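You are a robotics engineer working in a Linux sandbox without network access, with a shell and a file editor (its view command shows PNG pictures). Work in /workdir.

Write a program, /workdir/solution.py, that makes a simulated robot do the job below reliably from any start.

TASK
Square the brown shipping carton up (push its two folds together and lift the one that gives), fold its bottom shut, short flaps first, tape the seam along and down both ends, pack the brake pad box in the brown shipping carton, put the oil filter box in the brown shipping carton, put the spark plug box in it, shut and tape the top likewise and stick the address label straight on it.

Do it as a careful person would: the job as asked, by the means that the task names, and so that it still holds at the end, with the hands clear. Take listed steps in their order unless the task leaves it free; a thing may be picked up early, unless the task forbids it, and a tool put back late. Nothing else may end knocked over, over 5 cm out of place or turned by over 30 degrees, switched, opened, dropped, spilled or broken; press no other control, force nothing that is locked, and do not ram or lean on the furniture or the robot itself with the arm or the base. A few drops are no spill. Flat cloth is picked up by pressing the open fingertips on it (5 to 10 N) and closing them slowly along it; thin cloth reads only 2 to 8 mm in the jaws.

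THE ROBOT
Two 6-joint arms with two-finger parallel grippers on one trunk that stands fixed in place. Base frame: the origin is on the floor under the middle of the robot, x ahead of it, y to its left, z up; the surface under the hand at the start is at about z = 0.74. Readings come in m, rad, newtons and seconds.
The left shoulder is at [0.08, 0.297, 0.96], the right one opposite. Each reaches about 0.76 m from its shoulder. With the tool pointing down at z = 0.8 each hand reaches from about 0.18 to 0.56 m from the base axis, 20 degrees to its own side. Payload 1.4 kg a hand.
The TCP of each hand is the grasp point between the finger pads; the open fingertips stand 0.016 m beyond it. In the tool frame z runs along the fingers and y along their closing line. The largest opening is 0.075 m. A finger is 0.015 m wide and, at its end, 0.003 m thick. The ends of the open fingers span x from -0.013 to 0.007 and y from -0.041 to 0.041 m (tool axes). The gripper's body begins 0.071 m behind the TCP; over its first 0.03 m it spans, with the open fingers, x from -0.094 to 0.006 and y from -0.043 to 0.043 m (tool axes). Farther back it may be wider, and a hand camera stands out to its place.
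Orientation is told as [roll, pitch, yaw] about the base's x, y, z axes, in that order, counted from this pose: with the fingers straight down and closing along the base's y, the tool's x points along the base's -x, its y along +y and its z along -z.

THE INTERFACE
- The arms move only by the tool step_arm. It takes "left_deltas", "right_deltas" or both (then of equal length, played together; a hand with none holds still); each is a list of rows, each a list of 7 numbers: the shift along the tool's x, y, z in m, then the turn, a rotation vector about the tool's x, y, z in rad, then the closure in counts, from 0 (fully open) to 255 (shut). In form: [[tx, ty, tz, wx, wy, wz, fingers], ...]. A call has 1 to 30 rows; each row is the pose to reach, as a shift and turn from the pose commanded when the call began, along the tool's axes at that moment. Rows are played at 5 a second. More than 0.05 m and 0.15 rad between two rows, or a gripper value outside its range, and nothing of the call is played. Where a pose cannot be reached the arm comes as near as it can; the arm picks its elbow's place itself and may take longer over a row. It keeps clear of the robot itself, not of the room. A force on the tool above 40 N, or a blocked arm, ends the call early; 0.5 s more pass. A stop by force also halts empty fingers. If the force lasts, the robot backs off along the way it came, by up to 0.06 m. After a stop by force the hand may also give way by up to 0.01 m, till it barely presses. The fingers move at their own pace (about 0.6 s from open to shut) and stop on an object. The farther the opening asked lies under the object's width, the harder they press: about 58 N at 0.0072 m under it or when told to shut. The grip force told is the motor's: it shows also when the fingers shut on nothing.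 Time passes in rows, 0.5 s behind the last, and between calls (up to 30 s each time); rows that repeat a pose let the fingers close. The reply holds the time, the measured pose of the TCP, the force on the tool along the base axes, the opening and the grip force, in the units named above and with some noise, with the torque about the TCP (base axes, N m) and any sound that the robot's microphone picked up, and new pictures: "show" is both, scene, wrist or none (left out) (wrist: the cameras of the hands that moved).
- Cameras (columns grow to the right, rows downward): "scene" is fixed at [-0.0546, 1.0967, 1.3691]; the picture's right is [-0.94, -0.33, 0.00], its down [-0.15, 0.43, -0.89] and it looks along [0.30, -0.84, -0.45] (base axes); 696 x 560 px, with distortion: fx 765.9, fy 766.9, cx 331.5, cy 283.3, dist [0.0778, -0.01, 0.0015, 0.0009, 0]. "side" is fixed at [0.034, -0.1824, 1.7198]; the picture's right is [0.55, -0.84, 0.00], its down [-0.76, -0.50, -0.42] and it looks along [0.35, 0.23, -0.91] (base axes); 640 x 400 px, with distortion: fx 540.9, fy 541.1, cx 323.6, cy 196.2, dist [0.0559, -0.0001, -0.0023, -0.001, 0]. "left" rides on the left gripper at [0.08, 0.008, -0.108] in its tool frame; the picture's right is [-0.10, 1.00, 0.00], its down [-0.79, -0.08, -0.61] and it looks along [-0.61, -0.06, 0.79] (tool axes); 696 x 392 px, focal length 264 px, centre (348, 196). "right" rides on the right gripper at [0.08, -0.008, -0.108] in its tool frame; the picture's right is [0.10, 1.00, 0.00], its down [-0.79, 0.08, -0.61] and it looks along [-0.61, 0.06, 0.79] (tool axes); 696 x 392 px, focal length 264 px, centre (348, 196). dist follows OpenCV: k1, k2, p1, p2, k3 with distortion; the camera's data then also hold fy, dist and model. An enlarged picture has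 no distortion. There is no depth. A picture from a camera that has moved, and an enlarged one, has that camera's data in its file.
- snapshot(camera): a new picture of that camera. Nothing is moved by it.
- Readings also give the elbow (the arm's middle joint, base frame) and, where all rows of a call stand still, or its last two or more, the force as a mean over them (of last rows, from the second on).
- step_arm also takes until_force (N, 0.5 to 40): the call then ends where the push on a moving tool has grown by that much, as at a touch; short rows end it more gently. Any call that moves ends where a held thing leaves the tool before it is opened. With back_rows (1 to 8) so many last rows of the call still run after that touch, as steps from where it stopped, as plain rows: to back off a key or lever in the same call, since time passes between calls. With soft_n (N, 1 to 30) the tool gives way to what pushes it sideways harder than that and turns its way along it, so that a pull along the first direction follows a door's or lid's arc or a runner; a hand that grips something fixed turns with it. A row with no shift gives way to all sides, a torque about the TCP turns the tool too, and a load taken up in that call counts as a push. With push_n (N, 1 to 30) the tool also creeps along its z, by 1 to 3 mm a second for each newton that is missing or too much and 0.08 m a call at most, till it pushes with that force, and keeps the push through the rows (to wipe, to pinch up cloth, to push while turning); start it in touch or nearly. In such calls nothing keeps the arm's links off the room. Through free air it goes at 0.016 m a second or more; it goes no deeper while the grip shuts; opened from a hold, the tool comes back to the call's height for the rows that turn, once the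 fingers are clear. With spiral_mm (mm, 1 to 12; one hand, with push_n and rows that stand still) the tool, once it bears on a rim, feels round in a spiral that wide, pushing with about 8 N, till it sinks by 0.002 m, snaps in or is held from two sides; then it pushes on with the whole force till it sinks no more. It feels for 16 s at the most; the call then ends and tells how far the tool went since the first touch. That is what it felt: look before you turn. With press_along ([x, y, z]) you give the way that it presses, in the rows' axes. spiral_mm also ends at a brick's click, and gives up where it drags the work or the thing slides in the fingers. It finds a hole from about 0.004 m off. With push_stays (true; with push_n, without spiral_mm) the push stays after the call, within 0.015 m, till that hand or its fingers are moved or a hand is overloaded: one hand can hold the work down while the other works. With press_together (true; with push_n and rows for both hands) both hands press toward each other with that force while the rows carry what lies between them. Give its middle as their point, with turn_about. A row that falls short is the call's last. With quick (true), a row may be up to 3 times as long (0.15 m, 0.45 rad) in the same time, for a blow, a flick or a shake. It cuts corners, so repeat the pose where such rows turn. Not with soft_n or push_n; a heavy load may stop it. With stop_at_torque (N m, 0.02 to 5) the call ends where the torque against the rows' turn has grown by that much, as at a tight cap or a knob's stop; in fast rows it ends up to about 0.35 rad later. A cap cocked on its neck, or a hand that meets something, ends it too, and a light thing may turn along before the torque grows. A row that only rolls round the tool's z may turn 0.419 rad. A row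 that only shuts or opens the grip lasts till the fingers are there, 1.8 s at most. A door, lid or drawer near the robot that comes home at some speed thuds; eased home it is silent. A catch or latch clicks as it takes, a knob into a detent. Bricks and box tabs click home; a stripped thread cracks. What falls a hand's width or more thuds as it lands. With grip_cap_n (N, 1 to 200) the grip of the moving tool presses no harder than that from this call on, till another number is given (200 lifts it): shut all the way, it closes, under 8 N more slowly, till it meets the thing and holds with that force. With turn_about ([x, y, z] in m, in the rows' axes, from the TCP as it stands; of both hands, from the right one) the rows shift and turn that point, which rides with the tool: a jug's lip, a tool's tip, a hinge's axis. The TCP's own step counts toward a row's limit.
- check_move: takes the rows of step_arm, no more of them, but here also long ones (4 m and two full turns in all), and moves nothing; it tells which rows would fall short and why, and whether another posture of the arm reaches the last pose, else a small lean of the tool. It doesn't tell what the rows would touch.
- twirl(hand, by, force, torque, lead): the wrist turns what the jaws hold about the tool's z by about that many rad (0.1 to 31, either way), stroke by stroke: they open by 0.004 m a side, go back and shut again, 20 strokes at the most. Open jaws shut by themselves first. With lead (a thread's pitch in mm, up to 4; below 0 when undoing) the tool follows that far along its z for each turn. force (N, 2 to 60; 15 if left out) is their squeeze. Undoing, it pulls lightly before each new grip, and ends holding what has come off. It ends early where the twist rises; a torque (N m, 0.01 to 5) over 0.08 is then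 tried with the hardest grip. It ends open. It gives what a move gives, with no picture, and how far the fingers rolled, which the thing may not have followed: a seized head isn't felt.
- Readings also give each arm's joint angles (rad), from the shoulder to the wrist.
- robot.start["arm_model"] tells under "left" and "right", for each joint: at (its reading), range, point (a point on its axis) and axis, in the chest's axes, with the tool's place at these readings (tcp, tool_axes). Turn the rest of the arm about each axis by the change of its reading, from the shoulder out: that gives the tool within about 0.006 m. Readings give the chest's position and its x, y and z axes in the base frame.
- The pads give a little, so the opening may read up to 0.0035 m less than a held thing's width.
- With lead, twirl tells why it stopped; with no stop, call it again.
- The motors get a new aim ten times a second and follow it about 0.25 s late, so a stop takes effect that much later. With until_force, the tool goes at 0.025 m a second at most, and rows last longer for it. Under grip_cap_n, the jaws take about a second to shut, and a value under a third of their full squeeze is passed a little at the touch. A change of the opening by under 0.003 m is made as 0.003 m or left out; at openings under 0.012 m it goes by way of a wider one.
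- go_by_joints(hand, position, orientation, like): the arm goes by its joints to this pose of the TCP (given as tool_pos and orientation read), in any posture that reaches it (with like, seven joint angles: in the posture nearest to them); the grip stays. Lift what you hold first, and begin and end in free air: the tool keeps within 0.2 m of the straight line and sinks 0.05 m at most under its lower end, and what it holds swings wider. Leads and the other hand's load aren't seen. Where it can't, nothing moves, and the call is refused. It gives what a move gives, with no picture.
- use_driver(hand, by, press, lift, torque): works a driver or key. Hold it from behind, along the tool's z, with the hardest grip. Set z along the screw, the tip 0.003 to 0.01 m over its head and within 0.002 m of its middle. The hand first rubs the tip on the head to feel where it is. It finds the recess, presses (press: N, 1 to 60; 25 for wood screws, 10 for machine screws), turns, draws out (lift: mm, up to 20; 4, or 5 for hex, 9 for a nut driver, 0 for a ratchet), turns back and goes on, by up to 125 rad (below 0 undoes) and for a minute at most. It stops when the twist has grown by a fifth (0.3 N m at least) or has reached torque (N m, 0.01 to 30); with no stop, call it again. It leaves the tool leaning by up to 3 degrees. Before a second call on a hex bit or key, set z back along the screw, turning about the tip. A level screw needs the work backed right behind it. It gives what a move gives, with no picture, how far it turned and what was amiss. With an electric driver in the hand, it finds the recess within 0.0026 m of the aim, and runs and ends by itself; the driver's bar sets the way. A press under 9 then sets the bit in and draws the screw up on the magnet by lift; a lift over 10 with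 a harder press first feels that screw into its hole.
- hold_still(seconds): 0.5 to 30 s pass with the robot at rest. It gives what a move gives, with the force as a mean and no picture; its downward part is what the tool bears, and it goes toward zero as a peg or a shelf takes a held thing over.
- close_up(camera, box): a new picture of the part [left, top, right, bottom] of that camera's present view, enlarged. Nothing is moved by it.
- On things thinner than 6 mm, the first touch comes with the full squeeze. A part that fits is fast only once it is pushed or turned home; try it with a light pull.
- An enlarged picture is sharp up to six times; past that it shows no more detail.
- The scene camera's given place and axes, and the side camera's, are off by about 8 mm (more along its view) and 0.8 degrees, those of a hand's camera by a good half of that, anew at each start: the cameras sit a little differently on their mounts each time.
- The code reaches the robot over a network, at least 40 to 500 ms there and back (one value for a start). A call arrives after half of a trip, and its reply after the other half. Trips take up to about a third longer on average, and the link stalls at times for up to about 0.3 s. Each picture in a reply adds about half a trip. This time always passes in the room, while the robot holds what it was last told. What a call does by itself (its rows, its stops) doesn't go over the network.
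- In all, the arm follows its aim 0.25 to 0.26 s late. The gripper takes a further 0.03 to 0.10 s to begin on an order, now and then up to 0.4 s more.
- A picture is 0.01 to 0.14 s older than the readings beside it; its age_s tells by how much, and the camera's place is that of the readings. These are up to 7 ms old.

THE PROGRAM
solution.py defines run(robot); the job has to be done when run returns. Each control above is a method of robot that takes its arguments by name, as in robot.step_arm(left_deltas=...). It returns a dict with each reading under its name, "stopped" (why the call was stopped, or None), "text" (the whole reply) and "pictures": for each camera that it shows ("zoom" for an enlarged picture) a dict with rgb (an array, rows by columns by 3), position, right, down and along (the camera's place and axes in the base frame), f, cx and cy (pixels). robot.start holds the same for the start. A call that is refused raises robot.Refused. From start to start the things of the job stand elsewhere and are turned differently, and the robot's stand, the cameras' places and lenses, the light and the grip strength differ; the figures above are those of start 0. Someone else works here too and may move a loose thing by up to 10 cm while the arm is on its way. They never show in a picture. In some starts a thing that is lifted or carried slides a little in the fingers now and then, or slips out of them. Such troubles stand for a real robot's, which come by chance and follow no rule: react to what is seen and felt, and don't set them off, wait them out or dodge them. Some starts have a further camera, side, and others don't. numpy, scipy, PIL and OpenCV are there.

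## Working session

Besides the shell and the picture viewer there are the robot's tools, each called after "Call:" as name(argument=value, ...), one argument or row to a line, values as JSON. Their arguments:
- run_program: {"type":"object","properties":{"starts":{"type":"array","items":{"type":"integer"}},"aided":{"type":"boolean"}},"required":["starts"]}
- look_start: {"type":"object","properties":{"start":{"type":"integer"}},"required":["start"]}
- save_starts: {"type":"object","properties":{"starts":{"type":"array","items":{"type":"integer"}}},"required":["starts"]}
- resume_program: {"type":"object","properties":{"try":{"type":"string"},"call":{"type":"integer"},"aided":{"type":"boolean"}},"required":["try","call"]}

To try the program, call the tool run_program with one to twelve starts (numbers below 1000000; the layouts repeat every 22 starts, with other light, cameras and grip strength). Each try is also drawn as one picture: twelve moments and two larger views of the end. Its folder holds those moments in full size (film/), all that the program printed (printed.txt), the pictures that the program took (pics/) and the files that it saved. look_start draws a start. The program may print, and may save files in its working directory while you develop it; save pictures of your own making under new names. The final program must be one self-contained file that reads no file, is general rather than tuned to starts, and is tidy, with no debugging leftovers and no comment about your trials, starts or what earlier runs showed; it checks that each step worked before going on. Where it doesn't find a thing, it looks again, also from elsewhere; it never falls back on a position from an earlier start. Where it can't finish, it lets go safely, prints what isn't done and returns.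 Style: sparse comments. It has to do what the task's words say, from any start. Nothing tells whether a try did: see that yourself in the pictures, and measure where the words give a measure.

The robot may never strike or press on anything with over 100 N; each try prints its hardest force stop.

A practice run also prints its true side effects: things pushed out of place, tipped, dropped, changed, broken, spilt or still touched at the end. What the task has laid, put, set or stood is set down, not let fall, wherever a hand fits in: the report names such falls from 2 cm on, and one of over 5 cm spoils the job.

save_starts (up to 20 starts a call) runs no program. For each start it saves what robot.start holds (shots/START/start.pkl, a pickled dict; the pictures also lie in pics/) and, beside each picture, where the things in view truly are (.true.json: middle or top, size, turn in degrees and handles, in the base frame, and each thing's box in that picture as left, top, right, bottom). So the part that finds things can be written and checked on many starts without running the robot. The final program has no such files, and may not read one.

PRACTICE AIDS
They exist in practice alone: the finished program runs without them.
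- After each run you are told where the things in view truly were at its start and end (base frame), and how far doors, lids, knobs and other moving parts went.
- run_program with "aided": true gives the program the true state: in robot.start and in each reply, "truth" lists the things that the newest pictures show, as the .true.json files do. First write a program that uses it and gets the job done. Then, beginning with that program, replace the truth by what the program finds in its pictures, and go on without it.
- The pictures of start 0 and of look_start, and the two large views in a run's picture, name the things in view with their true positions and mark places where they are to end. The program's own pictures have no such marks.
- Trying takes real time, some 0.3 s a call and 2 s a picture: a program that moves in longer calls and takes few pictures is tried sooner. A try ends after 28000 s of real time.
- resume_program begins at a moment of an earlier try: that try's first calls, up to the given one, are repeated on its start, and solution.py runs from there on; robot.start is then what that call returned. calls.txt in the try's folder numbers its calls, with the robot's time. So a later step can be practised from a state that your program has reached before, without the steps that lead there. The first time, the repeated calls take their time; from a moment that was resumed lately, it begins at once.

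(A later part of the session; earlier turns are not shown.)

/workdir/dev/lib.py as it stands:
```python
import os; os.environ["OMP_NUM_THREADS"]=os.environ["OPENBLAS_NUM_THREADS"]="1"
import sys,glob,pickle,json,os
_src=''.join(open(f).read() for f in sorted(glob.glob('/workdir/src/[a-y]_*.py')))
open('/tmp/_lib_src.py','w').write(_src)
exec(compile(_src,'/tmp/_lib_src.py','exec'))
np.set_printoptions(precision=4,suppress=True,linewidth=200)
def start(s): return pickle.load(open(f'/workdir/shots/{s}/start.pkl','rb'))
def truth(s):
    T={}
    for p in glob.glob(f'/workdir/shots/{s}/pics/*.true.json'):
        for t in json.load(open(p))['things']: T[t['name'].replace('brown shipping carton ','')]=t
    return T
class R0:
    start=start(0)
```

```bash
cd /workdir && wc -l src/*.py && cat dev/sum.sh dev/o.sh dev/b.sh && sh dev/o.sh 061_start4 1,60
```

```text
   128 src/a_geom.py
   219 src/b_arm.py
   296 src/c_motion.py
   104 src/d_things.py
   315 src/e_vision.py
    61 src/f_models.py
   235 src/g_eyes.py
   153 src/h_move.py
   195 src/i_fold.py
   180 src/j_tape.py
   105 src/k_pack.py
    98 src/l_label.py
   245 src/y_job.py
     4 src/z_run.py
  2338 total
#!/bin/sh
# usage: dev/sum.sh 054
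for d in /workdir/runs/$1_start*; do echo "== ${d##*/} $(grep -c '^see' $d/out.txt) $(tail -1 $d/out.txt | cut -c1-60)"; grep -n "BAD\|trying\|STOP\|Stopped\|has moved\|Error\|label at\|thud\|leant" $d/out.txt | sed 's/(the readings.*//' | cut -c1-130; done
#!/bin/sh
# usage: dev/o.sh 054_start2 10,20
sed -n "$2p" /workdir/runs/$1/out.txt | sed 's/ tilt=-\?0 / /; s/  */ /g; s/np.float64//g' | cut -c1-${3:-180}
#!/bin/sh
# usage: dev/b.sh experiment.py [state.pkl]
cd /workdir
cat src/[a-y]_*.py dev/hooks.py > solution.py
if [ -n "$2" ]; then python3 -c "import sys,zlib,base64;print('STATE=%r'%base64.b64encode(zlib.compress(open('$2','rb').read())).decode())" >> solution.py; fi
cat $1 >> solution.py
python3 -c "import solution"
survey table 0.94 [ 0.227 -0.076 0.111] 
survey carton 0.93 [ 0.467 0.043 -0.187] 
survey gun 0.77 [ 0.455 -0.526 0.247] [4 1 0]
survey feeder 0.79 [ 0.447 -0.248 0.131] [ 2 0 -1]
survey leaflet 0.80 [ 0.637 -0.091 0.141] 
survey brake pad box 0.90 [0.374 0.45 0.651] [-1 0 0]
survey oil filter box 0.77 [0.455 0.333 0.052] [-1 0 0]
survey spark plug box 0.86 [0.308 0.229 0.823] [0 1 0]
flaws left [ -2 6 3 0 10 -2 -1 -1 0 3 -15 18 17]
flaws right [ -3 6 1 37 -10 27 0 1 0 1 -11 18 18]
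spot turn [0.39 0.02] 0 [1. 1. 1. 0.7 0.8]
spot squa [0.38 0.18] 10 [1. 1. 0.4 1. 0.4 1. ]
spot tapi [ 0.42 -0.04] 45 [1. 0.4 1. 0.4 1. 1. 1. 0.6 0.8 1. 0.5 0.7]
spot stat [ 0.5 -0.55] 45 [1. 1. 0.8]
shift gun 1.0
see 0 #31 gun 0.61 4 1 0 1s
 STOP 37 stopped in row 8 (right hand): the held thing left the tool; the commanded pose is now the
 msg 37 heard: thud, thud
trying to move the tape gun: stopped in row 8 (right hand): the held thing left the tool; the commanded pose is now the measured one
see 1 #45 carton 0.94 0 0 0 0 0 0 0 0 0 0 0 0 0 2s
BAD 1 #45 gun -0.01 455 -526 14 1s
BAD 2 #49 gun -0.01 455 -526 14 2s
BAD 3 #54 gun 0.09 455 -526 14 2s
BAD 4 #59 gun -0.01 455 -526 14 1s
Stopped: the gun is not to be seen. Not done: find the things, square the carton, turn its bottom up, fold the bottom shut, tape the bottom, turn the carton over, pack the goods, f
see 5 #67 carton 0.95 0 0 0 0 0 0 0 0 0 0 0 0 0 2s
BAD 5 #67 gun -0.01 455 -526 14 1s
MARK 00_move 67 t 90.3
```

```bash
cd /workdir && cat src/y_job.py src/z_run.py
```

```text
# ---------------------------------------------------------------- the job

LOOSE = ("carton", "gun", *GOODS)


class Job(Worker):
    def __init__(self, robot):
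        body = Body(robot)
        super().__init__(body, Eyes(body))
        self.taped = set()
        self.mover, self.folder, self.taper, self.packer, self.labeller = (
            kind(self.body, self.eyes) for kind in (Mover, Folder, Taper, Packer, Labeller))

    def on_table(self, points):
        """How far the points stay inside the table's edges."""
        local = apply(inv(self.eyes.pose("table")), points) - TABLETOP / 2 * (1, 0, 0)
        return (TABLETOP / 2 - np.abs(local))[..., :2].min(-1)

    def standing_merits(self, spot, half, overhang=0.0):
        rim = apply(spot, [(x * half[0], y * half[1], z) for x in np.linspace(-1, 1, 7) for y in np.linspace(-1, 1, 7) for z in (0.01, 0.07)])
        yield (self.on_table(rim).min() + overhang) / 0.012
        yield min(box_distance(rim, box).min() for name, box in self.body.boxes.items() if name.startswith(("feeder", "leaflet"))) / 0.035

    @staticmethod
    def first_turn(start, end):
        return [start @ pose((-0.015, 0, HEIGHTS[0])), end @ pose(0.16 * UP, ry(rad(70)))]

    def turning_merits(self, spot):
        yield from self.standing_merits(spot, (0.08, 0.11))
        L = shifted(spot, HEIGHTS[3] * UP)
        yield 0.5 + self.body.merit("left", [self.packer.lowered(L, name, 1, 0) for name in GOODS], ("table", *LOOSE), 0)
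        yield from (self.mover.best_pinch(side, self.first_turn(spot, spot), LOOSE)[1] for side in SIDES)

    def squaring_merits(self, B):
        body, folder = self.body, self.folder
        yield from self.standing_merits(B @ pose((0, -WIDTH / 2, 0)), (0.127, 0.18), 0.06)
        yield body.merit("right", [shifted(folder.on_fold(B, 0), -0.016 * B[:3, 1]), folder.on_fold(B, rad(140))], ("table", *LOOSE), 0)
        yield body.merit("left", [folder.backstop(B)], ("table", *LOOSE), 0)
        yield from (0.15 + self.mover.best_pinch(side, self.first_turn(B, self.turn_spot), LOOSE)[1] for side in SIDES)

    def taping_merits(self, spot):
        yield from self.standing_merits(spot, (0.08, 0.11), 0.035)
        for height in HEIGHTS[1::2]:
            yield from self.taper.merits(shifted(spot, height * UP), LOOSE)
            frames = [shifted(blend(self.turn_spot, spot, t), (height + rise) * UP) for t, rise in ((0, 0.015), (0.5, 0.04), (0.75, 0.04), (1, 0.015))]
            yield from (self.mover.best_pinch(side, frames, LOOSE)[1] for side in SIDES)

    def station_merits(self, S):
        balls = apply(S, GUN_BALLS[:, :3])
        yield self.on_table(balls[5:]).min() / 0.02
        yield (box_distance(balls, self.body.boxes["feeder"]) - GUN_BALLS[:, 3]).min() / 0.025
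        yield self.body.merit("right", [shifted(S @ Taper.GRASP, z * UP) for z in (0, 0.08)], ("table", *LOOSE))

    def plan(self):
        """Chooses where the carton is squared, turned and taped, and where the gun lies ready to hand."""
        def spots(xs, ys, yaws, liked):
            numbers = sorted(itertools.product(xs, ys, np.radians(yaws)), key=lambda p: np.linalg.norm((p - liked) * (1, 1, 0.2)))
            return [on_table(p) for p in numbers]
        self.turn_spot, m1 = choose(spots(np.arange(0.35, 0.5, 0.01), np.arange(0.02, 0.17, 0.02), [0, -10, 10], vec(0.37, 0.02, 0)), self.turning_merits, 0.6)
        here = vec(*self.carton.floor()[:2, 3], 0)
        self.flat_spot, self.flat_merit = choose(spots(np.arange(0.36, 0.5, 0.02), np.arange(-0.02, 0.2, 0.02), [0, 10, 20], here), self.squaring_merits, 0.8)
        self.tape_spot, m3 = choose(spots(np.arange(0.36, 0.52, 0.02), np.arange(-0.12, 0.1, 0.02), range(25, 76, 5), vec(0.44, -0.06, rad(55))),
                                    self.taping_merits, 0.8)
        x, y, _ = apply(self.eyes.pose("gun"), ROLL)
        stations = spots(x + np.arange(-0.24, 0.01, 0.04), y + np.arange(-0.06, 0.1, 0.03), [25, 35, 45, 55], vec(x, y, rad(35)))
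        self.gun_station, m4 = choose(stations @ pose(-ROLL * (1, 1, 0)), self.station_merits, 0.7)
        for S, m in ((self.turn_spot, self.turning_merits), (self.flat_spot, self.squaring_merits), (self.tape_spot, self.taping_merits), (self.gun_station, self.station_merits)):  # dev
            print('spot', m.__name__[:4], S[:2, 3].round(2), round(deg(azimuth(S[:3, 0]))), np.minimum(1, np.round(list(m(S)), 1)))  # dev

    def in_the_way(self, name, T, zones):
        """How far a box at this pose reaches into the zones."""
        rim = apply(T, GOODS[name] / 2 * np.array(list(itertools.product((-1, 0, 1), (-1, 1), (0, 2)))))
        return -min(box_distance(rim, zone).min() for zone in zones)

    def free_places(self, name, zones):
        zones = zones + [(T, half + 0.03 * (other in GOODS)) for other, (T, half) in self.body.boxes.items() if other not in (name, "table")]
        places = sorted(itertools.product(np.arange(0.26, 0.66, 0.03), np.arange(-0.05, 0.56, 0.03)), key=lambda p: math.dist(p, (0.38, 0.38)))
        poses = [on_table((*place, rad(yaw))) for place in places if self.on_table((*place, 0)) > 0.05 for yaw in range(-180, 180, 30)]
        return [P for P in poses if self.in_the_way(name, P, zones) < -0.012]

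    def park(self, zones):
        """Moves the boxes, if need be from hand to hand, out of the zones and to where the left hand can pack them from."""
        packer = self.packer

        def misplaced():
            return [name for name in GOODS if self.in_the_way(name, self.eyes.pose(name), zones) > 0
                    or packer.handy(name, self.eyes.pose(name), self.turn_spot) < 0.2]

        def act(_):
            for relay, name in itertools.product((False, True), misplaced()):
                goals = [P for P in self.free_places(name, [] if relay else zones)
                         if (max(packer.ease("left", name, P @ H) for H in packer.grasps(name, (30,))) if relay else packer.handy(name, P, self.turn_spot)) > 0.5]
                plan, merit = packer.plan_shift(name, goals)
                print('park', name, relay, len(goals), merit)  # dev
                if merit > 0.1 and not (relay and plan[0] == "left"):
                    return packer.shift_box(name, *plan)
            raise Failed("a box is out of the hands' reach")
        self.achieve("bring the goods to hand", lambda: not misplaced(), act, 9)

    def work_zones(self):
        B, target = self.carton.floor(), self.flat_spot
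        zones = [(blend(B, target, t) @ pose((0, -WIDTH / 2, 0)), vec(0.137, 0.19, 1)) for t in (0.3, 0.6, 1)]
        zones += [(target @ pose((0, 0.1, 0)), vec(0.1, 0.08, 1)), (self.turn_spot, vec(0.137, 0.17, 1)), (self.tape_spot, vec(0.12, 0.17, 1))]
        frames = self.first_turn(target, self.turn_spot)
        hand = frames[0] @ self.mover.pinching("left", *self.mover.best_pinch("left", frames, LOOSE)[0], LENGTH / 2 + 0.015)
        return zones + [(hand @ pose(ball[:3]), np.full(3, ball[3] + 0.015)) for ball in PALM if ball[3] > 0.02]

    def achieve(self, what, done, act, tries=3):
        """Acts until a look shows that the step is done; the act is told how often it has failed."""
        failures = moves = 0
        while not done():
            if failures >= tries or moves > 5:
                raise Failed(f"could not {what}")
            try:
                act(failures)
                self.eyes.look()
            except Moved as trouble:
                print(trouble)
                moves += 1
                continue
            except Failed as trouble:
                print(f"trying to {what}: {trouble}")
                self.recover()
            failures += 1
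        self.mark(what)

    def recover(self):
        body, eyes = self.body, self.eyes
        for side in SIDES[::-1]:
            with contextlib.suppress(Failed):
                body.withdraw(side)
        lost = {arm.load: arm for arm in body.arm.values() if arm.load in eyes.things and arm.width < 0.008}
        for name, arm in lost.items():
            eyes.put(name, eyes.pose(name))
            arm.let_go()
        eyes.look()
        for name in lost:
            eyes.take(name)
            if name not in GOODS or not self.packer.inside(name):
                eyes.put(name, eyes.pose(name))
                eyes.look(name)
        for side, arm in body.arm.items():
            if arm.load in GOODS:
                self.packer.put_on_table(side, arm.load, eyes.pose(arm.load))

    def bring_gun(self, goal):
        self.achieve("move the tape gun", lambda: not self.body.right.load and near(self.eyes.pose("gun"), goal, 0.02, 0.15),
                     lambda _: self.taper.shift_gun(goal))

    def square(self):
        def act(failures):
            self.park(zones)
            self.achieve("slide the flat carton", lambda: near(self.carton.floor(), self.flat_spot, 0.03, 0.15)
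                         and min(self.squaring_merits(self.carton.floor())) > self.flat_merit / 2, lambda _: self.mover.slide_flat(self.flat_spot))
            B = self.folder.open_carton((0.005, 0.004, 0.0065, 0.003, 0.008)[failures])
            if B is not None:
                self.folder.overbend(B)
        zones = self.work_zones()
        self.achieve("square the carton", lambda: self.carton.angle > rad(74), act, 5)

    def turn_to(self, turns):
        self.achieve("turn the carton", lambda: self.carton.turns() == turns, lambda _: self.mover.turn(self.turn_spot), 6)

    def place(self, spot, slack=1.0):
        def act(_):
            if self.body.right.load == "gun":
                self.bring_gun(self.gun_station)
            self.mover.place(spot)
        self.achieve("place the carton", lambda: near(on_table(carton_numbers(self.carton)), spot, 0.022 * slack, 0.11 * slack), act, 5)

    def fold(self, what, walls, done, act):
        self.eyes.loosen(*walls)
        self.achieve(what, done, act, 4)
        self.eyes.loosen()

    def shut(self):
        def fold_long(_):
            self.place(self.tape_spot, 1.5)
            self.folder.fold_long(side)
        self.fold("fold the short flaps", SIDES, lambda: min(self.carton.short_flaps()) > 84, lambda failures: self.folder.fold_short(150 + 4 * failures))
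        self.place(self.tape_spot)
        for side in SIDES:
            self.fold("fold a long flap", [self.carton.long_wall(side)], lambda: self.carton.long_flap(side) > rad(38), fold_long)

    def tape(self):
        def act(_):
            try:
                self.place(self.tape_spot, 1.5 if min(self.taper.merits(self.carton.level(), LOOSE)) > 0.45 else 0.5)
                self.taper.tape()
                self.bring_gun(self.gun_station)
                self.taper.inspect()
            except Failed:
                self.carton.fold(55, "front", "back")
                self.eyes.loosen("front", "back")
                raise
            self.taped.add(self.carton.upper_end())
        self.achieve("tape the seam", lambda: self.carton.upper_end() in self.taped, act)

    def pack(self):
        self.fold("spread the short flaps", SIDES, lambda: max(self.carton.short_flaps()) < -12, lambda _: self.folder.spread_short())
        for name in GOODS:
            self.achieve(f"pack the {name}", lambda: self.packer.inside(name), lambda _: self.packer.pack(name))

    def prepare(self):
        self.eyes.survey()
        self.plan()
        self.bring_gun(self.gun_station)

    def turn_over(self):
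        self.place(self.turn_spot)
        self.turn_to(2)
        self.turn_to(3)

    def label(self):
        self.place(self.turn_spot)
        self.achieve("stick the label on", self.labeller.stuck, lambda _: self.labeller.stick())
        self.labeller.inspect()

    def let_go(self):
        """Sets down what the hands hold and takes them clear."""
        for step in (self.recover, lambda: self.taper.home is None or self.bring_gun(self.taper.home), self.body.rest):
            with contextlib.suppress(Failed):
                step()

    def run(self):
        steps = {"find the things": self.prepare,
                 "square the carton": self.square,
                 "turn its bottom up": lambda: self.turn_to(1),
                 "fold the bottom shut": self.shut,
                 "tape the bottom": self.tape,
                 "turn the carton over": self.turn_over,
                 "pack the goods": self.pack,
                 "fold the top shut": self.shut,
                 "tape the top": self.tape,
                 "put the tape gun back": lambda: self.bring_gun(self.taper.home),
                 "stick the label on": self.label}
        for k, step in enumerate(steps.values()):
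            try:
                step()
            except Failed as trouble:
                print(f"Stopped: {trouble}. Not done: {', '.join(list(steps)[k:])}.")
                return self.let_go()
        print("The carton is packed, taped and labelled.")


def run(robot):
    Job(robot).run()
```

```bash
cd /workdir && cat src/j_tape.py
```

```text
# ---------------------------------------------------------------- taping

class Taper(Worker):
    GRASP = pose((0.035, 0, 0.024), down(math.pi, rad(-10)))
    HOLD = tip_at(vec(0, 0.07, LID), down(rad(-90), rad(38)))
    ANCHORS = [tip_at(vec(0.05, along, LID), leaning(down(rad(spin)), heading(rad(way)), rad(lean)))
               for along in (0.02, 0.06) for lean in (62, 70) for way in (30, 50) for spin in (-90, -135, -45)]
    # The roller's way: along the seam, over the lid, the handle's lean in degrees, and the push ahead and down.
    NEAR_END = [(-0.119, -0.047, 0, 0, 0), (-0.119, -0.047, 0, 5.5, 0), (-0.119, -0.02, 0, 5, -1), (-0.119, -0.002, 2, 3, -1),
                (-0.117, 0.016, 5, 1.5, -0.5), (-0.1, 0.015, 10, 1, 0)]
    NEAR_HALF = [(-0.097, 0.012, 12, 1, 5), (-0.07, 0.012, 15, 1, 6), (-0.04, 0.012, 15, 1, 8), (-0.01, 0.012, 15, 1, 9)]
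    FAR_HALF = [(0.02, 0.012, 22, 1, 7), (0.05, 0.012, 30, 1, 7), (0.08, 0.012, 38, 1, 7), (0.096, 0.012, 42, 1, 6)]
    FAR_END = [(0.105, 0.012, 42, 1, 1), (0.124, 0.008, 42, 0.5, 0), (0.121, -0.008, 42, -3, 0.5), (0.121, -0.028, 42, -5, 1),
               (0.121, -0.047, 42, -5, 1)]
    CUT = [(0.143, -0.045, 42, 0, 0), (0.16, -0.02, 35, 0.5, 0), (0.19, 0.02, 25, 1, 0), (0.21, 0.04, 20, 1, 0)]
    home = None

    @staticmethod
    def gun_at(L, along, height, tilt, across=0.0):
        """The gun upright over the seam, with its roller here and its handle leaning ahead by the tilt."""
        R = axes(vec(-1, 0, 0), x=vec(0, -math.sin(rad(tilt)), -math.cos(rad(tilt))))
        return L @ pose(vec(across, along, LID + height), R) @ pose(-ROLLER)

    def seize(self, H):
        body, eyes = self.body, self.eyes
        if body.right.load:
            return
        self.approach("gun", right=shifted(eyes.pose("gun") @ H, 0.06 * UP), grip={"right": 0.06})
        T = eyes.pose("gun") @ H
        self.straddle("right", "gun", shifted(T, 0.008 * UP))
        body.move(right=T, speed=0.04)
        if not 0.012 < body.grip("right", SHUT) < 0.03:
            body.grip("right", 0.06)
            raise Failed("the jaws missed the tape gun's handle")
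        self.home = eyes.pose("gun") if self.home is None else self.home
        eyes.take("gun")
        self.hold(H)
        body.move(right=shifted(T, 0.03 * UP), speed=0.05, hold=1)

    def hold(self, H):
        arm, self.H = self.body.right, H
        arm.load, arm.carried = "gun", np.c_[apply(inv(H), GUN_BALLS[:, :3]), GUN_BALLS[:, 3]]
        arm.weight, arm.weight_at, arm.push_at = GUN_WEIGHT, apply(inv(H), (0.12, 0.015, 0.029)), apply(inv(H), ROLLER)

    def lay(self, G):
        body = self.body
        body.go(right=eased("right", shifted(G @ self.H, 0.05 * UP)), settle=False)
        self.hold(self.eyes.gun_in_hand(self.H))
        T = G @ self.H
        body.move(right=shifted(T, 0.02 * UP), speed=0.05, hold=1)
        body.settle("right")
        body.move(right=shifted(T, 0.002 * UP), speed=0.03, hold=1)
        body.right.let_go()
        self.eyes.put("gun", G)
        body.move(right=T, hold=1, rows=2)
        body.grip("right", 0.06)
        body.move(right=eased("right", shifted(T, 0.07 * UP)))
        self.eyes.look("gun")

    def shift_gun(self, goal):
        G = self.eyes.pose("gun")
        options = [pose((0.03, 0, 0.024), down(0, rad(p))) for p in (30, 15, 45, 0)]
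        H, merit = self.body.best("right", options, lambda H: [shifted(F @ H, z * UP) for F in (G, goal) for z in (0, 0.07)], ignore=("gun", "table"))
        print('shift gun', merit)  # dev
        self.seize(H)
        self.lay(goal)

    def hold_flaps(self, L):
        body, T = self.body, L @ self.HOLD
        self.approach("carton", left=shifted(T, 0.09 * UP), grip={"left": OPEN})
        body.move(left=shifted(T, 0.055 * UP), speed=0.08, hold=1)
        body.settle("left")
        body.move(left=shifted(T, 0.035 * UP), speed=0.05)
        body.move(left=T, push={"left": -10 * UP}, speed=0.04, hold=1)
        body.move(push={"left": -12 * UP}, grip={"left": 0.034}, rows=3, hold=2)
        if body.left.miss(UP) > 0.008 or body.left.miss(L[:3, 0]) > 0.013:
            raise Failed("the long flaps are not held down")
        self.carton.fold(90, *HINGE)
        self.eyes.loosen()
        self.eyes.note()
        self.check('held')

    def roll(self, L, way, held=True):
        """Leads the roller along the way; a left hand that holds the carton bears against its push."""
        body, ahead = self.body, L[:3, 1]
        for along, height, tilt, forward, downward in way:
            push = {"right": forward * ahead - downward * UP}
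            if held:
                push["left"] = -12 * UP - 0.6 * forward * ahead
            body.move(right=self.gun_at(L, along, height, tilt, self.across) @ self.H, push=push, speed=0.04, hold=1, rows=2)
            self.across -= 0.7 * apply(inv(L) @ body.right.pose @ inv(self.H), ROLLER)[0]
            self.gun_report(f'{along} {height}')

    def best_anchor(self, L, ignore=()):
        """Where the left fingertips can press the carton on the table, clear of the gun's way down the far end."""
        body = self.body
        way = [solve("right", self.gun_at(L, *row[:3]) @ self.H)[0] for row in (self.FAR_END[1], self.FAR_END[-1], self.CUT[-1])]
        Q = np.array([solve("left", L @ A)[0] for A in self.ANCHORS])
        clear = (np.min([body.room("left", ("",), 0, q)(Q)[:, 0] for q in way], 0) - 0.025) / 0.03
        k, merit = body.best("left", np.argsort(-clear, kind="stable")[:14], lambda k: [shifted(L @ self.ANCHORS[k], 0.03 * UP)],
                             lambda k: clear[k], ignore=ignore, width=0)
        return self.ANCHORS[k], merit

    def merits(self, L, ignore):
        body, arm = self.body, self.body.right
        way = [self.gun_at(L, *row[:3]) @ self.GRASP for row in ((-0.15, -0.047, 0), self.NEAR_HALF[0], self.FAR_END[-1], self.CUT[-1])]
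        empty = not arm.load
        if empty:
            self.hold(self.GRASP)
        merits = body.merit("right", way, ignore, 0.022), self.best_anchor(L, ignore)[1], body.merit("left", [L @ self.HOLD], ignore)
        if empty:
            arm.let_go()
        return merits

    def anchor(self, L):
        body = self.body
        A, merit = self.best_anchor(L)
        print('anchor', merit, A[:3, 2])  # dev
        body.go(left=shifted(L @ A, 0.03 * UP), grip={"left": SHUT})
        body.move(left=shifted(L @ A, 0.004 * UP), speed=0.05)
        body.move(push={"left": -12 * UP}, rows=4, hold=1)

    def start_strip(self, L):
        """Rolls up the near end, harder each time until the tape is heard to unwind."""
        body = self.body
        for share in (1, 1.35, 1.7):
            body.move(right=[self.gun_at(L, -0.14, height, 0) @ self.H for height in (0.02, -0.047)[share == 1:]])
            body.settle("right")
            body.heard.clear()
            self.roll(L, np.array(self.NEAR_END) * (1, 1, 1, share, 1))
            if "rip" in body.heard:
                return
        raise Failed("the tape does not stick")

    def tape(self):
        body, eyes = self.body, self.eyes
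        self.seize(self.GRASP)
        self.hold_flaps(self.carton.level())
        body.go(right=self.gun_at(self.carton.level(), -0.16, -0.04, 0) @ self.H)
        self.hold(eyes.gun_in_hand(self.H))
        eyes.find("carton")
        L, self.across = self.carton.level(), 0.0
        self.start_strip(L)
        self.roll(L, self.NEAR_HALF)
        body.move(left=shifted(body.left.aim, 0.012 * UP), push={"left": STILL}, speed=0.02)
        body.move(left=eased("left", shifted(body.left.aim, 0.04 * UP + 0.07 * L[:3, 1] + 0.03 * L[:3, 0])))
        body.go(left=pose((0.4, 0.45, 1.0), down(0, 0.6)))
        self.roll(L, self.FAR_HALF, held=False)
        self.anchor(L)
        body.heard.clear()
        self.roll(L, self.FAR_END)
        for row in self.CUT:
            self.roll(L, [row])
            if "snap" in body.heard:
                break
        body.move(left=eased("left", shifted(body.left.aim, 0.03 * UP + 0.02 * L[:3, 1])), push=SLACK, speed=0.06)
        body.rest("left")

    def inspect(self):
        """Looks whether tape, which is redder than card, runs along the seam and down both ends."""
        body, L = self.body, self.carton.level()
        goals = {}
        for side in SIDES:
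            end = SIGN[side] * L[:3, 1]
            target = apply(L, (0, SIGN[side] * LENGTH / 2, LID - 0.02))
            options = [target + reach * (rz(rad(way)) @ end * math.cos(rad(rise)) + UP * math.sin(rad(rise)))
                       for way in (0, 30, -30, 55, -55) for reach in (0.22, 0.28) for rise in (35, 50, 20)]
            T, merit = choose([T for point in options for T in self.eyes.lookouts(side, point, target)], lambda T: [body.merit(side, [T], width=OPEN)], 0.8)
            goals[side] = T if merit > 0.1 else REST[side]
        body.go(**goals, grip=dict.fromkeys(SIDES, OPEN), settle=False)
        self.eyes.look()
        way = [(sign * (LENGTH / 2 + BOARD), LID - 0.02) for sign in (-1, 1)] + [(along, LID) for along in np.linspace(-0.09, 0.09, 5)]
        points = [[(across, *spot) for across in (-0.008, 0, 0.008, -0.05, -0.042, 0.042, 0.05)] for spot in way]
        red = self.eyes.colours(apply(self.carton.level(), points))[..., 0]
        redder = (np.ma.median(red[..., :3], -1) - np.ma.median(red[..., 3:], -1)).max(0)
        print('redder', (100 * redder).round())  # dev
        if redder.filled(1).min() < 0.04:
            raise Failed("the tape does not run all the way")
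```

```bash
cd /workdir && cat src/c_motion.py
```

```text
# ---------------------------------------------------------------- moving the soft arms

GAIN = vec(80, 80, 80, 10, 10, 10)
BAND = np.radians([0.2, 1.15, 0.9, 0.7, 0.6, 0.55])
LEVER = vec(0.4, 0.4, 0.35, 0.25, 0.18, 0.1)
FLEX = 0.06
OPEN, SHUT = 0.075, 0.0


class Failed(Exception):
    pass


class Moved(Failed):
    pass


class Arm:
    """One arm's readings and aim; commands lead the aim by the joints' friction and by their give under load."""

    def __init__(self, side):
        self.side = side
        self.lead, self.trim, self.strain, self.flaws = np.zeros(6), np.zeros(6), np.zeros(6), USUAL_FLAWS
        self.push, self.opening, self.known = np.zeros(3), OPEN, False
        self.let_go()

    def let_go(self):
        self.load, self.carried, self.weight, self.weight_at, self.push_at = None, np.zeros((0, 4)), 0.0, TIP, TIP

    def read(self, reply):
        side = self.side
        R = Rotation.from_euler("xyz", reply[side + "_orientation"]).as_matrix() @ DOWN_POSE
        self.told, self.joints = pose(reply[side + "_tool_pos"], R), np.delete(reply[side + "_joint angles"], 2)
        self.force, self.width = vec(*reply[side + "_wrist_force"]), reply[side + "_grip_width"]
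        self.locate()

    def locate(self):
        self.pose = true_tool(self.side, self.joints - FLEX * self.strain, self.flaws)
        self.q = solve(self.side, self.pose)[0]

    def rest_at(self, command):
        self.command, self.aim, self.aim_q = command, self.pose, self.q
        self.lead, self.trim, self.push = np.zeros(6), np.zeros(6), np.zeros(3)

    def command_for(self, T, push):
        q = solve(self.side, T)[0]
        self.lead = np.clip(self.lead + (q - self.aim_q) / 0.004, -1, 1)
        self.aim, self.aim_q = T, q
        R, lift = T[:3, :3], self.weight * UP
        wrench = np.r_[push + lift, np.cross(R @ self.push_at, push) + np.cross(R @ self.weight_at, lift)]
        self.strain = jacobian(self.side, q).T @ wrench / GAIN
        base, offsets = flawed(self.side, q, self.flaws)
        q = solve(self.side, inv(base) @ T)[0] - offsets + self.lead * BAND + self.trim + (1 + FLEX) * self.strain
        return tool(self.side, np.clip(q, np.maximum(LOW, (-9, -9, 0.35, -9, -9, -9)) + 0.02, HIGH - 0.02))

    def miss(self, along=None):
        if along is not None:
            return abs((self.tip - apply(self.aim, TIP)) @ along)
        distance, angle = gap(self.aim, self.pose)
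        return max(distance, angle / 8)

    def correct(self, tolerance):
        error, offset = self.aim_q - self.q, self.lead * BAND + self.trim
        way = np.sign(error)
        driven = (offset + error) * way > 0.3 * BAND
        wanted = np.where(driven, offset + error + 0.05 * way * BAND, 0.7 * way * BAND)
        offset = np.where(np.abs(error) * LEVER > tolerance, wanted, offset)
        self.lead = np.clip(offset / BAND, -1, 1)
        self.trim = np.clip(offset - self.lead * BAND, -0.06, 0.06)

    def busy(self):
        return self.push.any() or self.load

    def balls(self, width=None):
        return np.vstack([hand_balls(max(self.width, self.opening) if width is None else width), self.carried])

    @property
    def tip(self):
        return apply(self.pose, TIP)


class Body:
    def __init__(self, robot):
        self.robot = robot
        self.arm = {side: Arm(side) for side in SIDES}
        self.left, self.right = self.arm["left"], self.arm["right"]
        self.boxes, self.heard = dict(FIXED), []
        for arm in self.arm.values():
            arm.read(robot.start)
            arm.rest_at(arm.told)

    def call(self, name, **args):
        try:
            reply = getattr(self.robot, name)(**args)
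        except self.robot.Refused as refusal:
            raise Failed(refusal) from None
        self.heard += [sound for line in re.findall(r"heard: (.*)", reply["text"]) for sound in line.split(", ")]
        if "left_tool_pos" in reply:
            for arm in self.arm.values():
                arm.read(reply)
        return reply

    def home(self, side):
        """Makes the arm's commanded pose known by sending it, by its joints, to where it is; returns that pose."""
        arm = self.arm[side]
        T = arm.told
        angles = Rotation.from_matrix(T[:3, :3] @ DOWN_POSE).as_euler("xyz")
        try:
            self.call("go_by_joints", hand=side, position=T[:3, 3].tolist(), orientation=angles.tolist(),
                      like=np.insert(arm.joints, 2, 0).tolist())
            arm.known = True
        except Failed:
            arm.known = False
        return T

    def room(self, side, ignore=(), width=None, other=None, alone=False, extra=()):
        """A function that gives the arm's distance to each obstacle for rows of joint angles."""
        boxes = [box for name, box in self.boxes.items() if not name.startswith(tuple(ignore))] + list(extra)
        mate = self.arm[OTHER[side]]
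        others, other_radii = arm_balls(mate.side, mate.aim_q if other is None else other, mate.balls(), whole=True)
        carried = self.arm[side].balls(width)

        def distances(Q):
            points, radii = arm_balls(side, Q, carried)
            out = [(box_distance(points, box) - radii).min(1) for box in boxes]
            return np.stack(out if alone else out + [ball_distance(points, radii, others, other_radii)], 1)
        return distances

    def merit(self, side, poses, ignore=(), width=None, alone=True, extra=()):
        """How well poses suit the arm: 1 with ample room and reach, below 0 where they are impossible."""
        solved = [solve(side, T) for T in poses]
        slack = min(s for _, s in solved) / 0.35
        if slack < 0:
            return slack - 1
        return min(1.0, slack, self.room(side, ignore, width, alone=alone, extra=extra)(np.array([q for q, _ in solved])).min() / 0.025)

    def best(self, side, options, poses_of, also=lambda option: 1, **room):
        """The earliest of the options whose poses suit the arm about best."""
        merits = [min(self.merit(side, poses_of(option), **room), also(option)) - 0.002 * k for k, option in enumerate(options)]
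        k = int(np.argmax(merits))
        return options[k], merits[k]

    def play(self, rows, hold, pushes=None, **args):
        """Plays aims row by row; returns False if a touch that was asked for ended them."""
        commands = {}
        for side, aims in rows.items():
            arm = self.arm[side]
            start, arm.push = arm.push, (pushes or {}).get(side, arm.push)
            commands[side] = [arm.command] + [arm.command_for(T, start + (arm.push - start) * (k + 1) / len(aims))
                                              for k, T in enumerate(aims)]
        fine = {side: [] for side in rows}
        for k in range(len(next(iter(rows.values())))):
            gaps = np.array([gap(c[k], c[k + 1]) for c in commands.values()])
            n = max(1, math.ceil((gaps / (0.049, 0.147)).max()))
            for side, c in commands.items():
                fine[side] += [blend(c[k], c[k + 1], (i + 1) / n) for i in range(n)]
        fine = {side: c + c[-1:] * hold for side, c in fine.items()}
        excuses = 4
        while any(fine.values()):
            done = min(30, *map(len, fine.values()))
            for side, c in fine.items():
                arm = self.arm[side]
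                closure = round(255 * (1 - arm.opening / OPEN))
                args[side + "_deltas"] = [[*D[:3, 3].tolist(), *rotvec(D[:3, :3]).tolist(), closure] for D in inv(arm.command) @ c[:done]]
                arm.command = c[done - 1]
            reply = self.call("step_arm", **args)
            why = reply["stopped"] or next((line for line in reply["text"].splitlines() if "out of reach" in line), None)
            if why is None:
                fine = {side: c[done:] for side, c in fine.items()}
                continue
            for side in SIDES if reply["stopped"] else fine:
                fine.setdefault(side, [self.arm[side].command] * max(map(len, fine.values())))
                self.arm[side].command = self.arm[side].told if reply["stopped"] else self.home(side)
            # Open fingers that come off a surface count as having lost it; then, as after a short row, the other rows still apply.
            harmless = not reply["stopped"] or ("left the tool" in why and not any(self.arm[side].load for side in SIDES if side + " hand" in why))
            excuses -= 1
            if not harmless or excuses < 0:
                for side in rows:
                    self.arm[side].rest_at(self.arm[side].command)
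                if "until_force" in args and "as much as was asked" in why:
                    return False
                raise Failed(why)
            row = int(re.search(r"row (\d+)", why)[1]) - bool(reply["stopped"])
            fine = {side: [blend(self.arm[side].command, T, t) for T in c[row:row + 1] for t in (0.25, 0.5, 0.75)] + c[row:] for side, c in fine.items()}
        return True

    def move(self, left=None, right=None, speed=0.12, spin=0.6, hold=0, grip=None, push=None, rows=1, **args):
        """Straight moves through poses, for one hand or for both in step."""
        paths = {side: p if isinstance(p, list) else [p] for side, p in zip(SIDES, (left, right)) if p is not None}
        for side in [*(grip or {}), *(push or {})]:
            paths.setdefault(side, [self.arm[side].aim])
            self.arm[side].opening = (grip or {}).get(side, self.arm[side].opening)
        aims = {side: [self.arm[side].aim] for side in paths}
        for k in range(max(len(p) for p in paths.values())):
            legs = {side: (aims[side][-1], p[min(k, len(p) - 1)]) for side, p in paths.items()}
            n = max(rows, math.ceil(5 * (np.array([gap(*leg) for leg in legs.values()]) / (speed, spin)).max() - 1e-6))
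            for side, leg in legs.items():
                aims[side] += [blend(*leg, (i + 1) / n) for i in range(n)]
        return self.play({side: a[1:] for side, a in aims.items()}, hold, push, **args)

    def touch(self, side, way, force=7):
        """Moves by at most the way until the hand meets something; tells whether it did."""
        return not self.move(**{side: shifted(self.arm[side].aim, way)}, speed=0.025, hold=1, until_force=force)

    def grip(self, side, opening, force=200):
        self.move(grip={side: opening}, hold=4, grip_cap_n=force)
        return self.arm[side].width

    def settle(self, *sides, tolerance=0.003, along=None, tries=3):
        """Works off what the joints' friction has left between the aim and the hand."""
        for _ in range(tries):
            off = [self.arm[side] for side in sides if self.arm[side].miss(along) > tolerance]
            if not off:
                return
            for arm in off:
                arm.correct(tolerance / 3)
            self.move(**{arm.side: arm.aim for arm in off}, hold=1)

    def go(self, left=None, right=None, grip=None, ignore=(), settle=True):
        """Takes one hand or both through free air to their poses; fingers shut before the way and open after it."""
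        goals = {side: solve(side, T)[0] for side, T in zip(SIDES, (left, right)) if T is not None}
        shutting, opening = ({side: width for side, width in (grip or {}).items() if sign * (width - self.arm[side].opening) > 0} for sign in (-1, 1))
        for side in goals:
            if not self.arm[side].known:
                self.arm[side].rest_at(self.home(side))
        if shutting:
            self.move(grip=shutting, hold=2)
        for part in self.plan(goals, ignore):
            self.follow(part, ignore)
        if opening:
            self.move(grip=opening, hold=2)
        if settle:
            self.settle(*goals)

    def withdraw(self, side):
        """Eases the hand off whatever it is near, step by step along the way that gains the most room."""
        arm = self.arm[side]
        arm.rest_at(self.home(side))
        room, path = self.room(side), [arm.aim]
        for _ in range(5):
            options = [shifted(path[-1], 0.012 * unit(way)) for way in (*itertools.product((0, -1, 1), (0, -1, 1), (0, 1)), -arm.aim[:3, 2])]
            Q, slack = map(np.array, zip(*(solve(side, T) for T in options)))
            rise = [T[2, 3] for T in options]
            path.append(options[np.argmax(np.minimum(room(Q), 0.03).sum(1) + 0.3 * np.array(rise) + 0.1 * np.minimum(slack, 0.1))])
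        self.move(**{side: path}, speed=0.04)

    def rest(self, *sides):
        self.go(**{side: REST[side] for side in sides or SIDES}, settle=False)

    def plan(self, goals, ignore):
        """Paths to play one after the other; an arm that is in the way draws back first."""
        parts = self.paths(goals, ignore)
        for side in () if parts else sorted((s for s in SIDES if not self.arm[s].push.any()), key=goals.__contains__):
            for part in self.paths({side: solve(side, REST[side])[0]}, ignore):
                yield part
            parts = self.paths(goals, ignore)
            if parts:
                break
        if not parts:
            raise Failed("no free path for the arms")
        yield from parts

    def paths(self, goals, ignore):
        for order in itertools.permutations(goals):
            paths, other = {}, None
            for side in order:
                paths[side] = free_path(side, self.arm[side].aim_q, goals[side], self.room(side, ignore, other=other))
                other = goals[side]
            if all(paths.values()):
                if len(paths) == 2:
                    balls = [arm_balls(s, self.sample(paths[s], np.linspace(0, 1, 30)), self.arm[s].balls(), whole=True) for s in SIDES]
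                    apart = ball_distance(*balls[0], *balls[1])
                    if apart.min() > min(0.04, apart[0], apart[-1]) - 0.003:
                        return [paths]
                return [{side: paths[side]} for side in order]
        return []

    @staticmethod
    def sample(path, shares):
        time = np.cumsum([0] + [duration(a, b) + 1e-6 for a, b in zip(path, path[1:])])
        return np.stack([np.interp(shares * time[-1], time, column) for column in np.array(path).T], 1)

    def follow(self, paths, ignore):
        """Plays joint paths, the slower the nearer they pass by something."""
        shares, rows = np.linspace(0, 1, 41), np.zeros(40)
        for side, path in paths.items():
            Q = self.sample(path, shares)
            pace = np.clip(ndimage.minimum_filter1d(self.room(side, ignore, alone=True)(Q).min(1), 5)[1:] / 0.06, 0.3, 1)
            steps = np.array([gap(A, B) for A, B in itertools.pairwise(links(side, Q)[-1])])
            rows = np.maximum(rows, (steps / (0.044, 0.13)).max(1) / pace + 1e-6)
            self.arm[side].trim = np.zeros(6)
        at = np.interp(np.linspace(0, rows.sum(), math.ceil(rows.sum()) + 1)[1:], np.r_[0, rows.cumsum()], shares)
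        return self.play({side: list(links(side, self.sample(path, at))[-1]) for side, path in paths.items()},
                         1, {side: np.zeros(3) for side in paths})
```

```bash
cd /workdir/dev && python3 lg.py ../runs/061_start4 28 42 right gun | grep -v snap | cut -c1-260; ls ../runs/061_start4 ../runs/061_start4/film; cat ../runs/061_start4/calls.txt | sed -n 30,42p | cut -c1-200
```

```text
32 step t=50.7 n=3 | r tip=[ 0.49  -0.516  0.787] e=[-4  0 -2] F=[0 0 2] w=0.06 g=0.0 | red tape  [0.538, -0.488, 0.769] y14.0 t0 [[0.451, -0.527, 0.769]] 
33 step t=52.4 n=5 | r tip=[ 0.491 -0.517  0.76 ] e=[-3  0  0] F=[0 0 2] w=0.06 g=0.0 | red tape  [0.538, -0.488, 0.769] y14.0 t0 [[0.451, -0.527, 0.769]] 
34 step t=53.2 n=1 | r tip=[ 0.49  -0.516  0.751] e=[-4  1  0] F=[1 0 2] w=0.06 g=0.1 | red tape  [0.538, -0.488, 0.769] y14.0 t0 [[0.451, -0.527, 0.769]] 
35 step t=55.2 n=5 | r tip=[ 0.491 -0.516  0.751] e=[-3  1  0] F=[1 0 4] w=0.0219 g=52.0 | red tape  [0.538, -0.487, 0.769] y13.0 t0 [[0.451, -0.526, 0.769]] 
36 step t=56.9 n=5 | r tip=[ 0.493 -0.517  0.778] e=[-1 -1 -3] F=[ 0  1 -8] w=0.0219 g=52.0 | red tape  [0.54, -0.488, 0.794] y14.0 t0 [[0.453, -0.527, 0.794]] 
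37 step t=59.7 n=10 | r tip=[ 0.527 -0.522  0.872] e=[-4  0 71] F=[0 0 1] w=0.0 g=40.4 stopped in row 8 (right hand): the held thing left the tool;
38 go_b t=60.6 n=0 | r tip=[ 0.527 -0.522  0.872] e=[0 0 0] F=[ 1 -1  0] w=0.0 g=40.4 
39 step t=63.4 n=11 | r tip=[ 0.539 -0.522  0.953] e=[11 -1 21] F=[-7  4 -3] w=0.0 g=40.4 
40 go_b t=64.3 n=0 | r tip=[ 0.538 -0.522  0.953] e=[10  0 20] F=[-8  5 -2] w=0.0 g=40.3 
41 step t=67.2 n=11 | r tip=[ 0.538 -0.522  0.953] e=[10  0 20] F=[-7  5 -3] w=0.0 g=40.0 
../runs/061_start4:
calls.txt
film
film.png
log.pkl
out.txt
pics
printed.txt
snaps.pkl
solution.py
state_00_move.pkl

../runs/061_start4/film:
00_0s.png
01_5s.png
02_12s.png
03_25s.png
04_48s.png
05_53s.png
06_67s.png
07_67s.png
08_76s.png
09_87s.png
10_90s.png
11_97s.png
30 48.4 s snapshot
31 48.6 s snapshot
32 50.7 s step_arm
33 52.4 s step_arm
34 53.2 s step_arm
35 55.2 s step_arm
36 56.9 s step_arm
37 59.7 s step_arm
38 60.6 s go_by_joints
39 63.4 s step_arm
40 64.3 s go_by_joints
41 67.2 s step_arm
42 67.3 s snapshot
```

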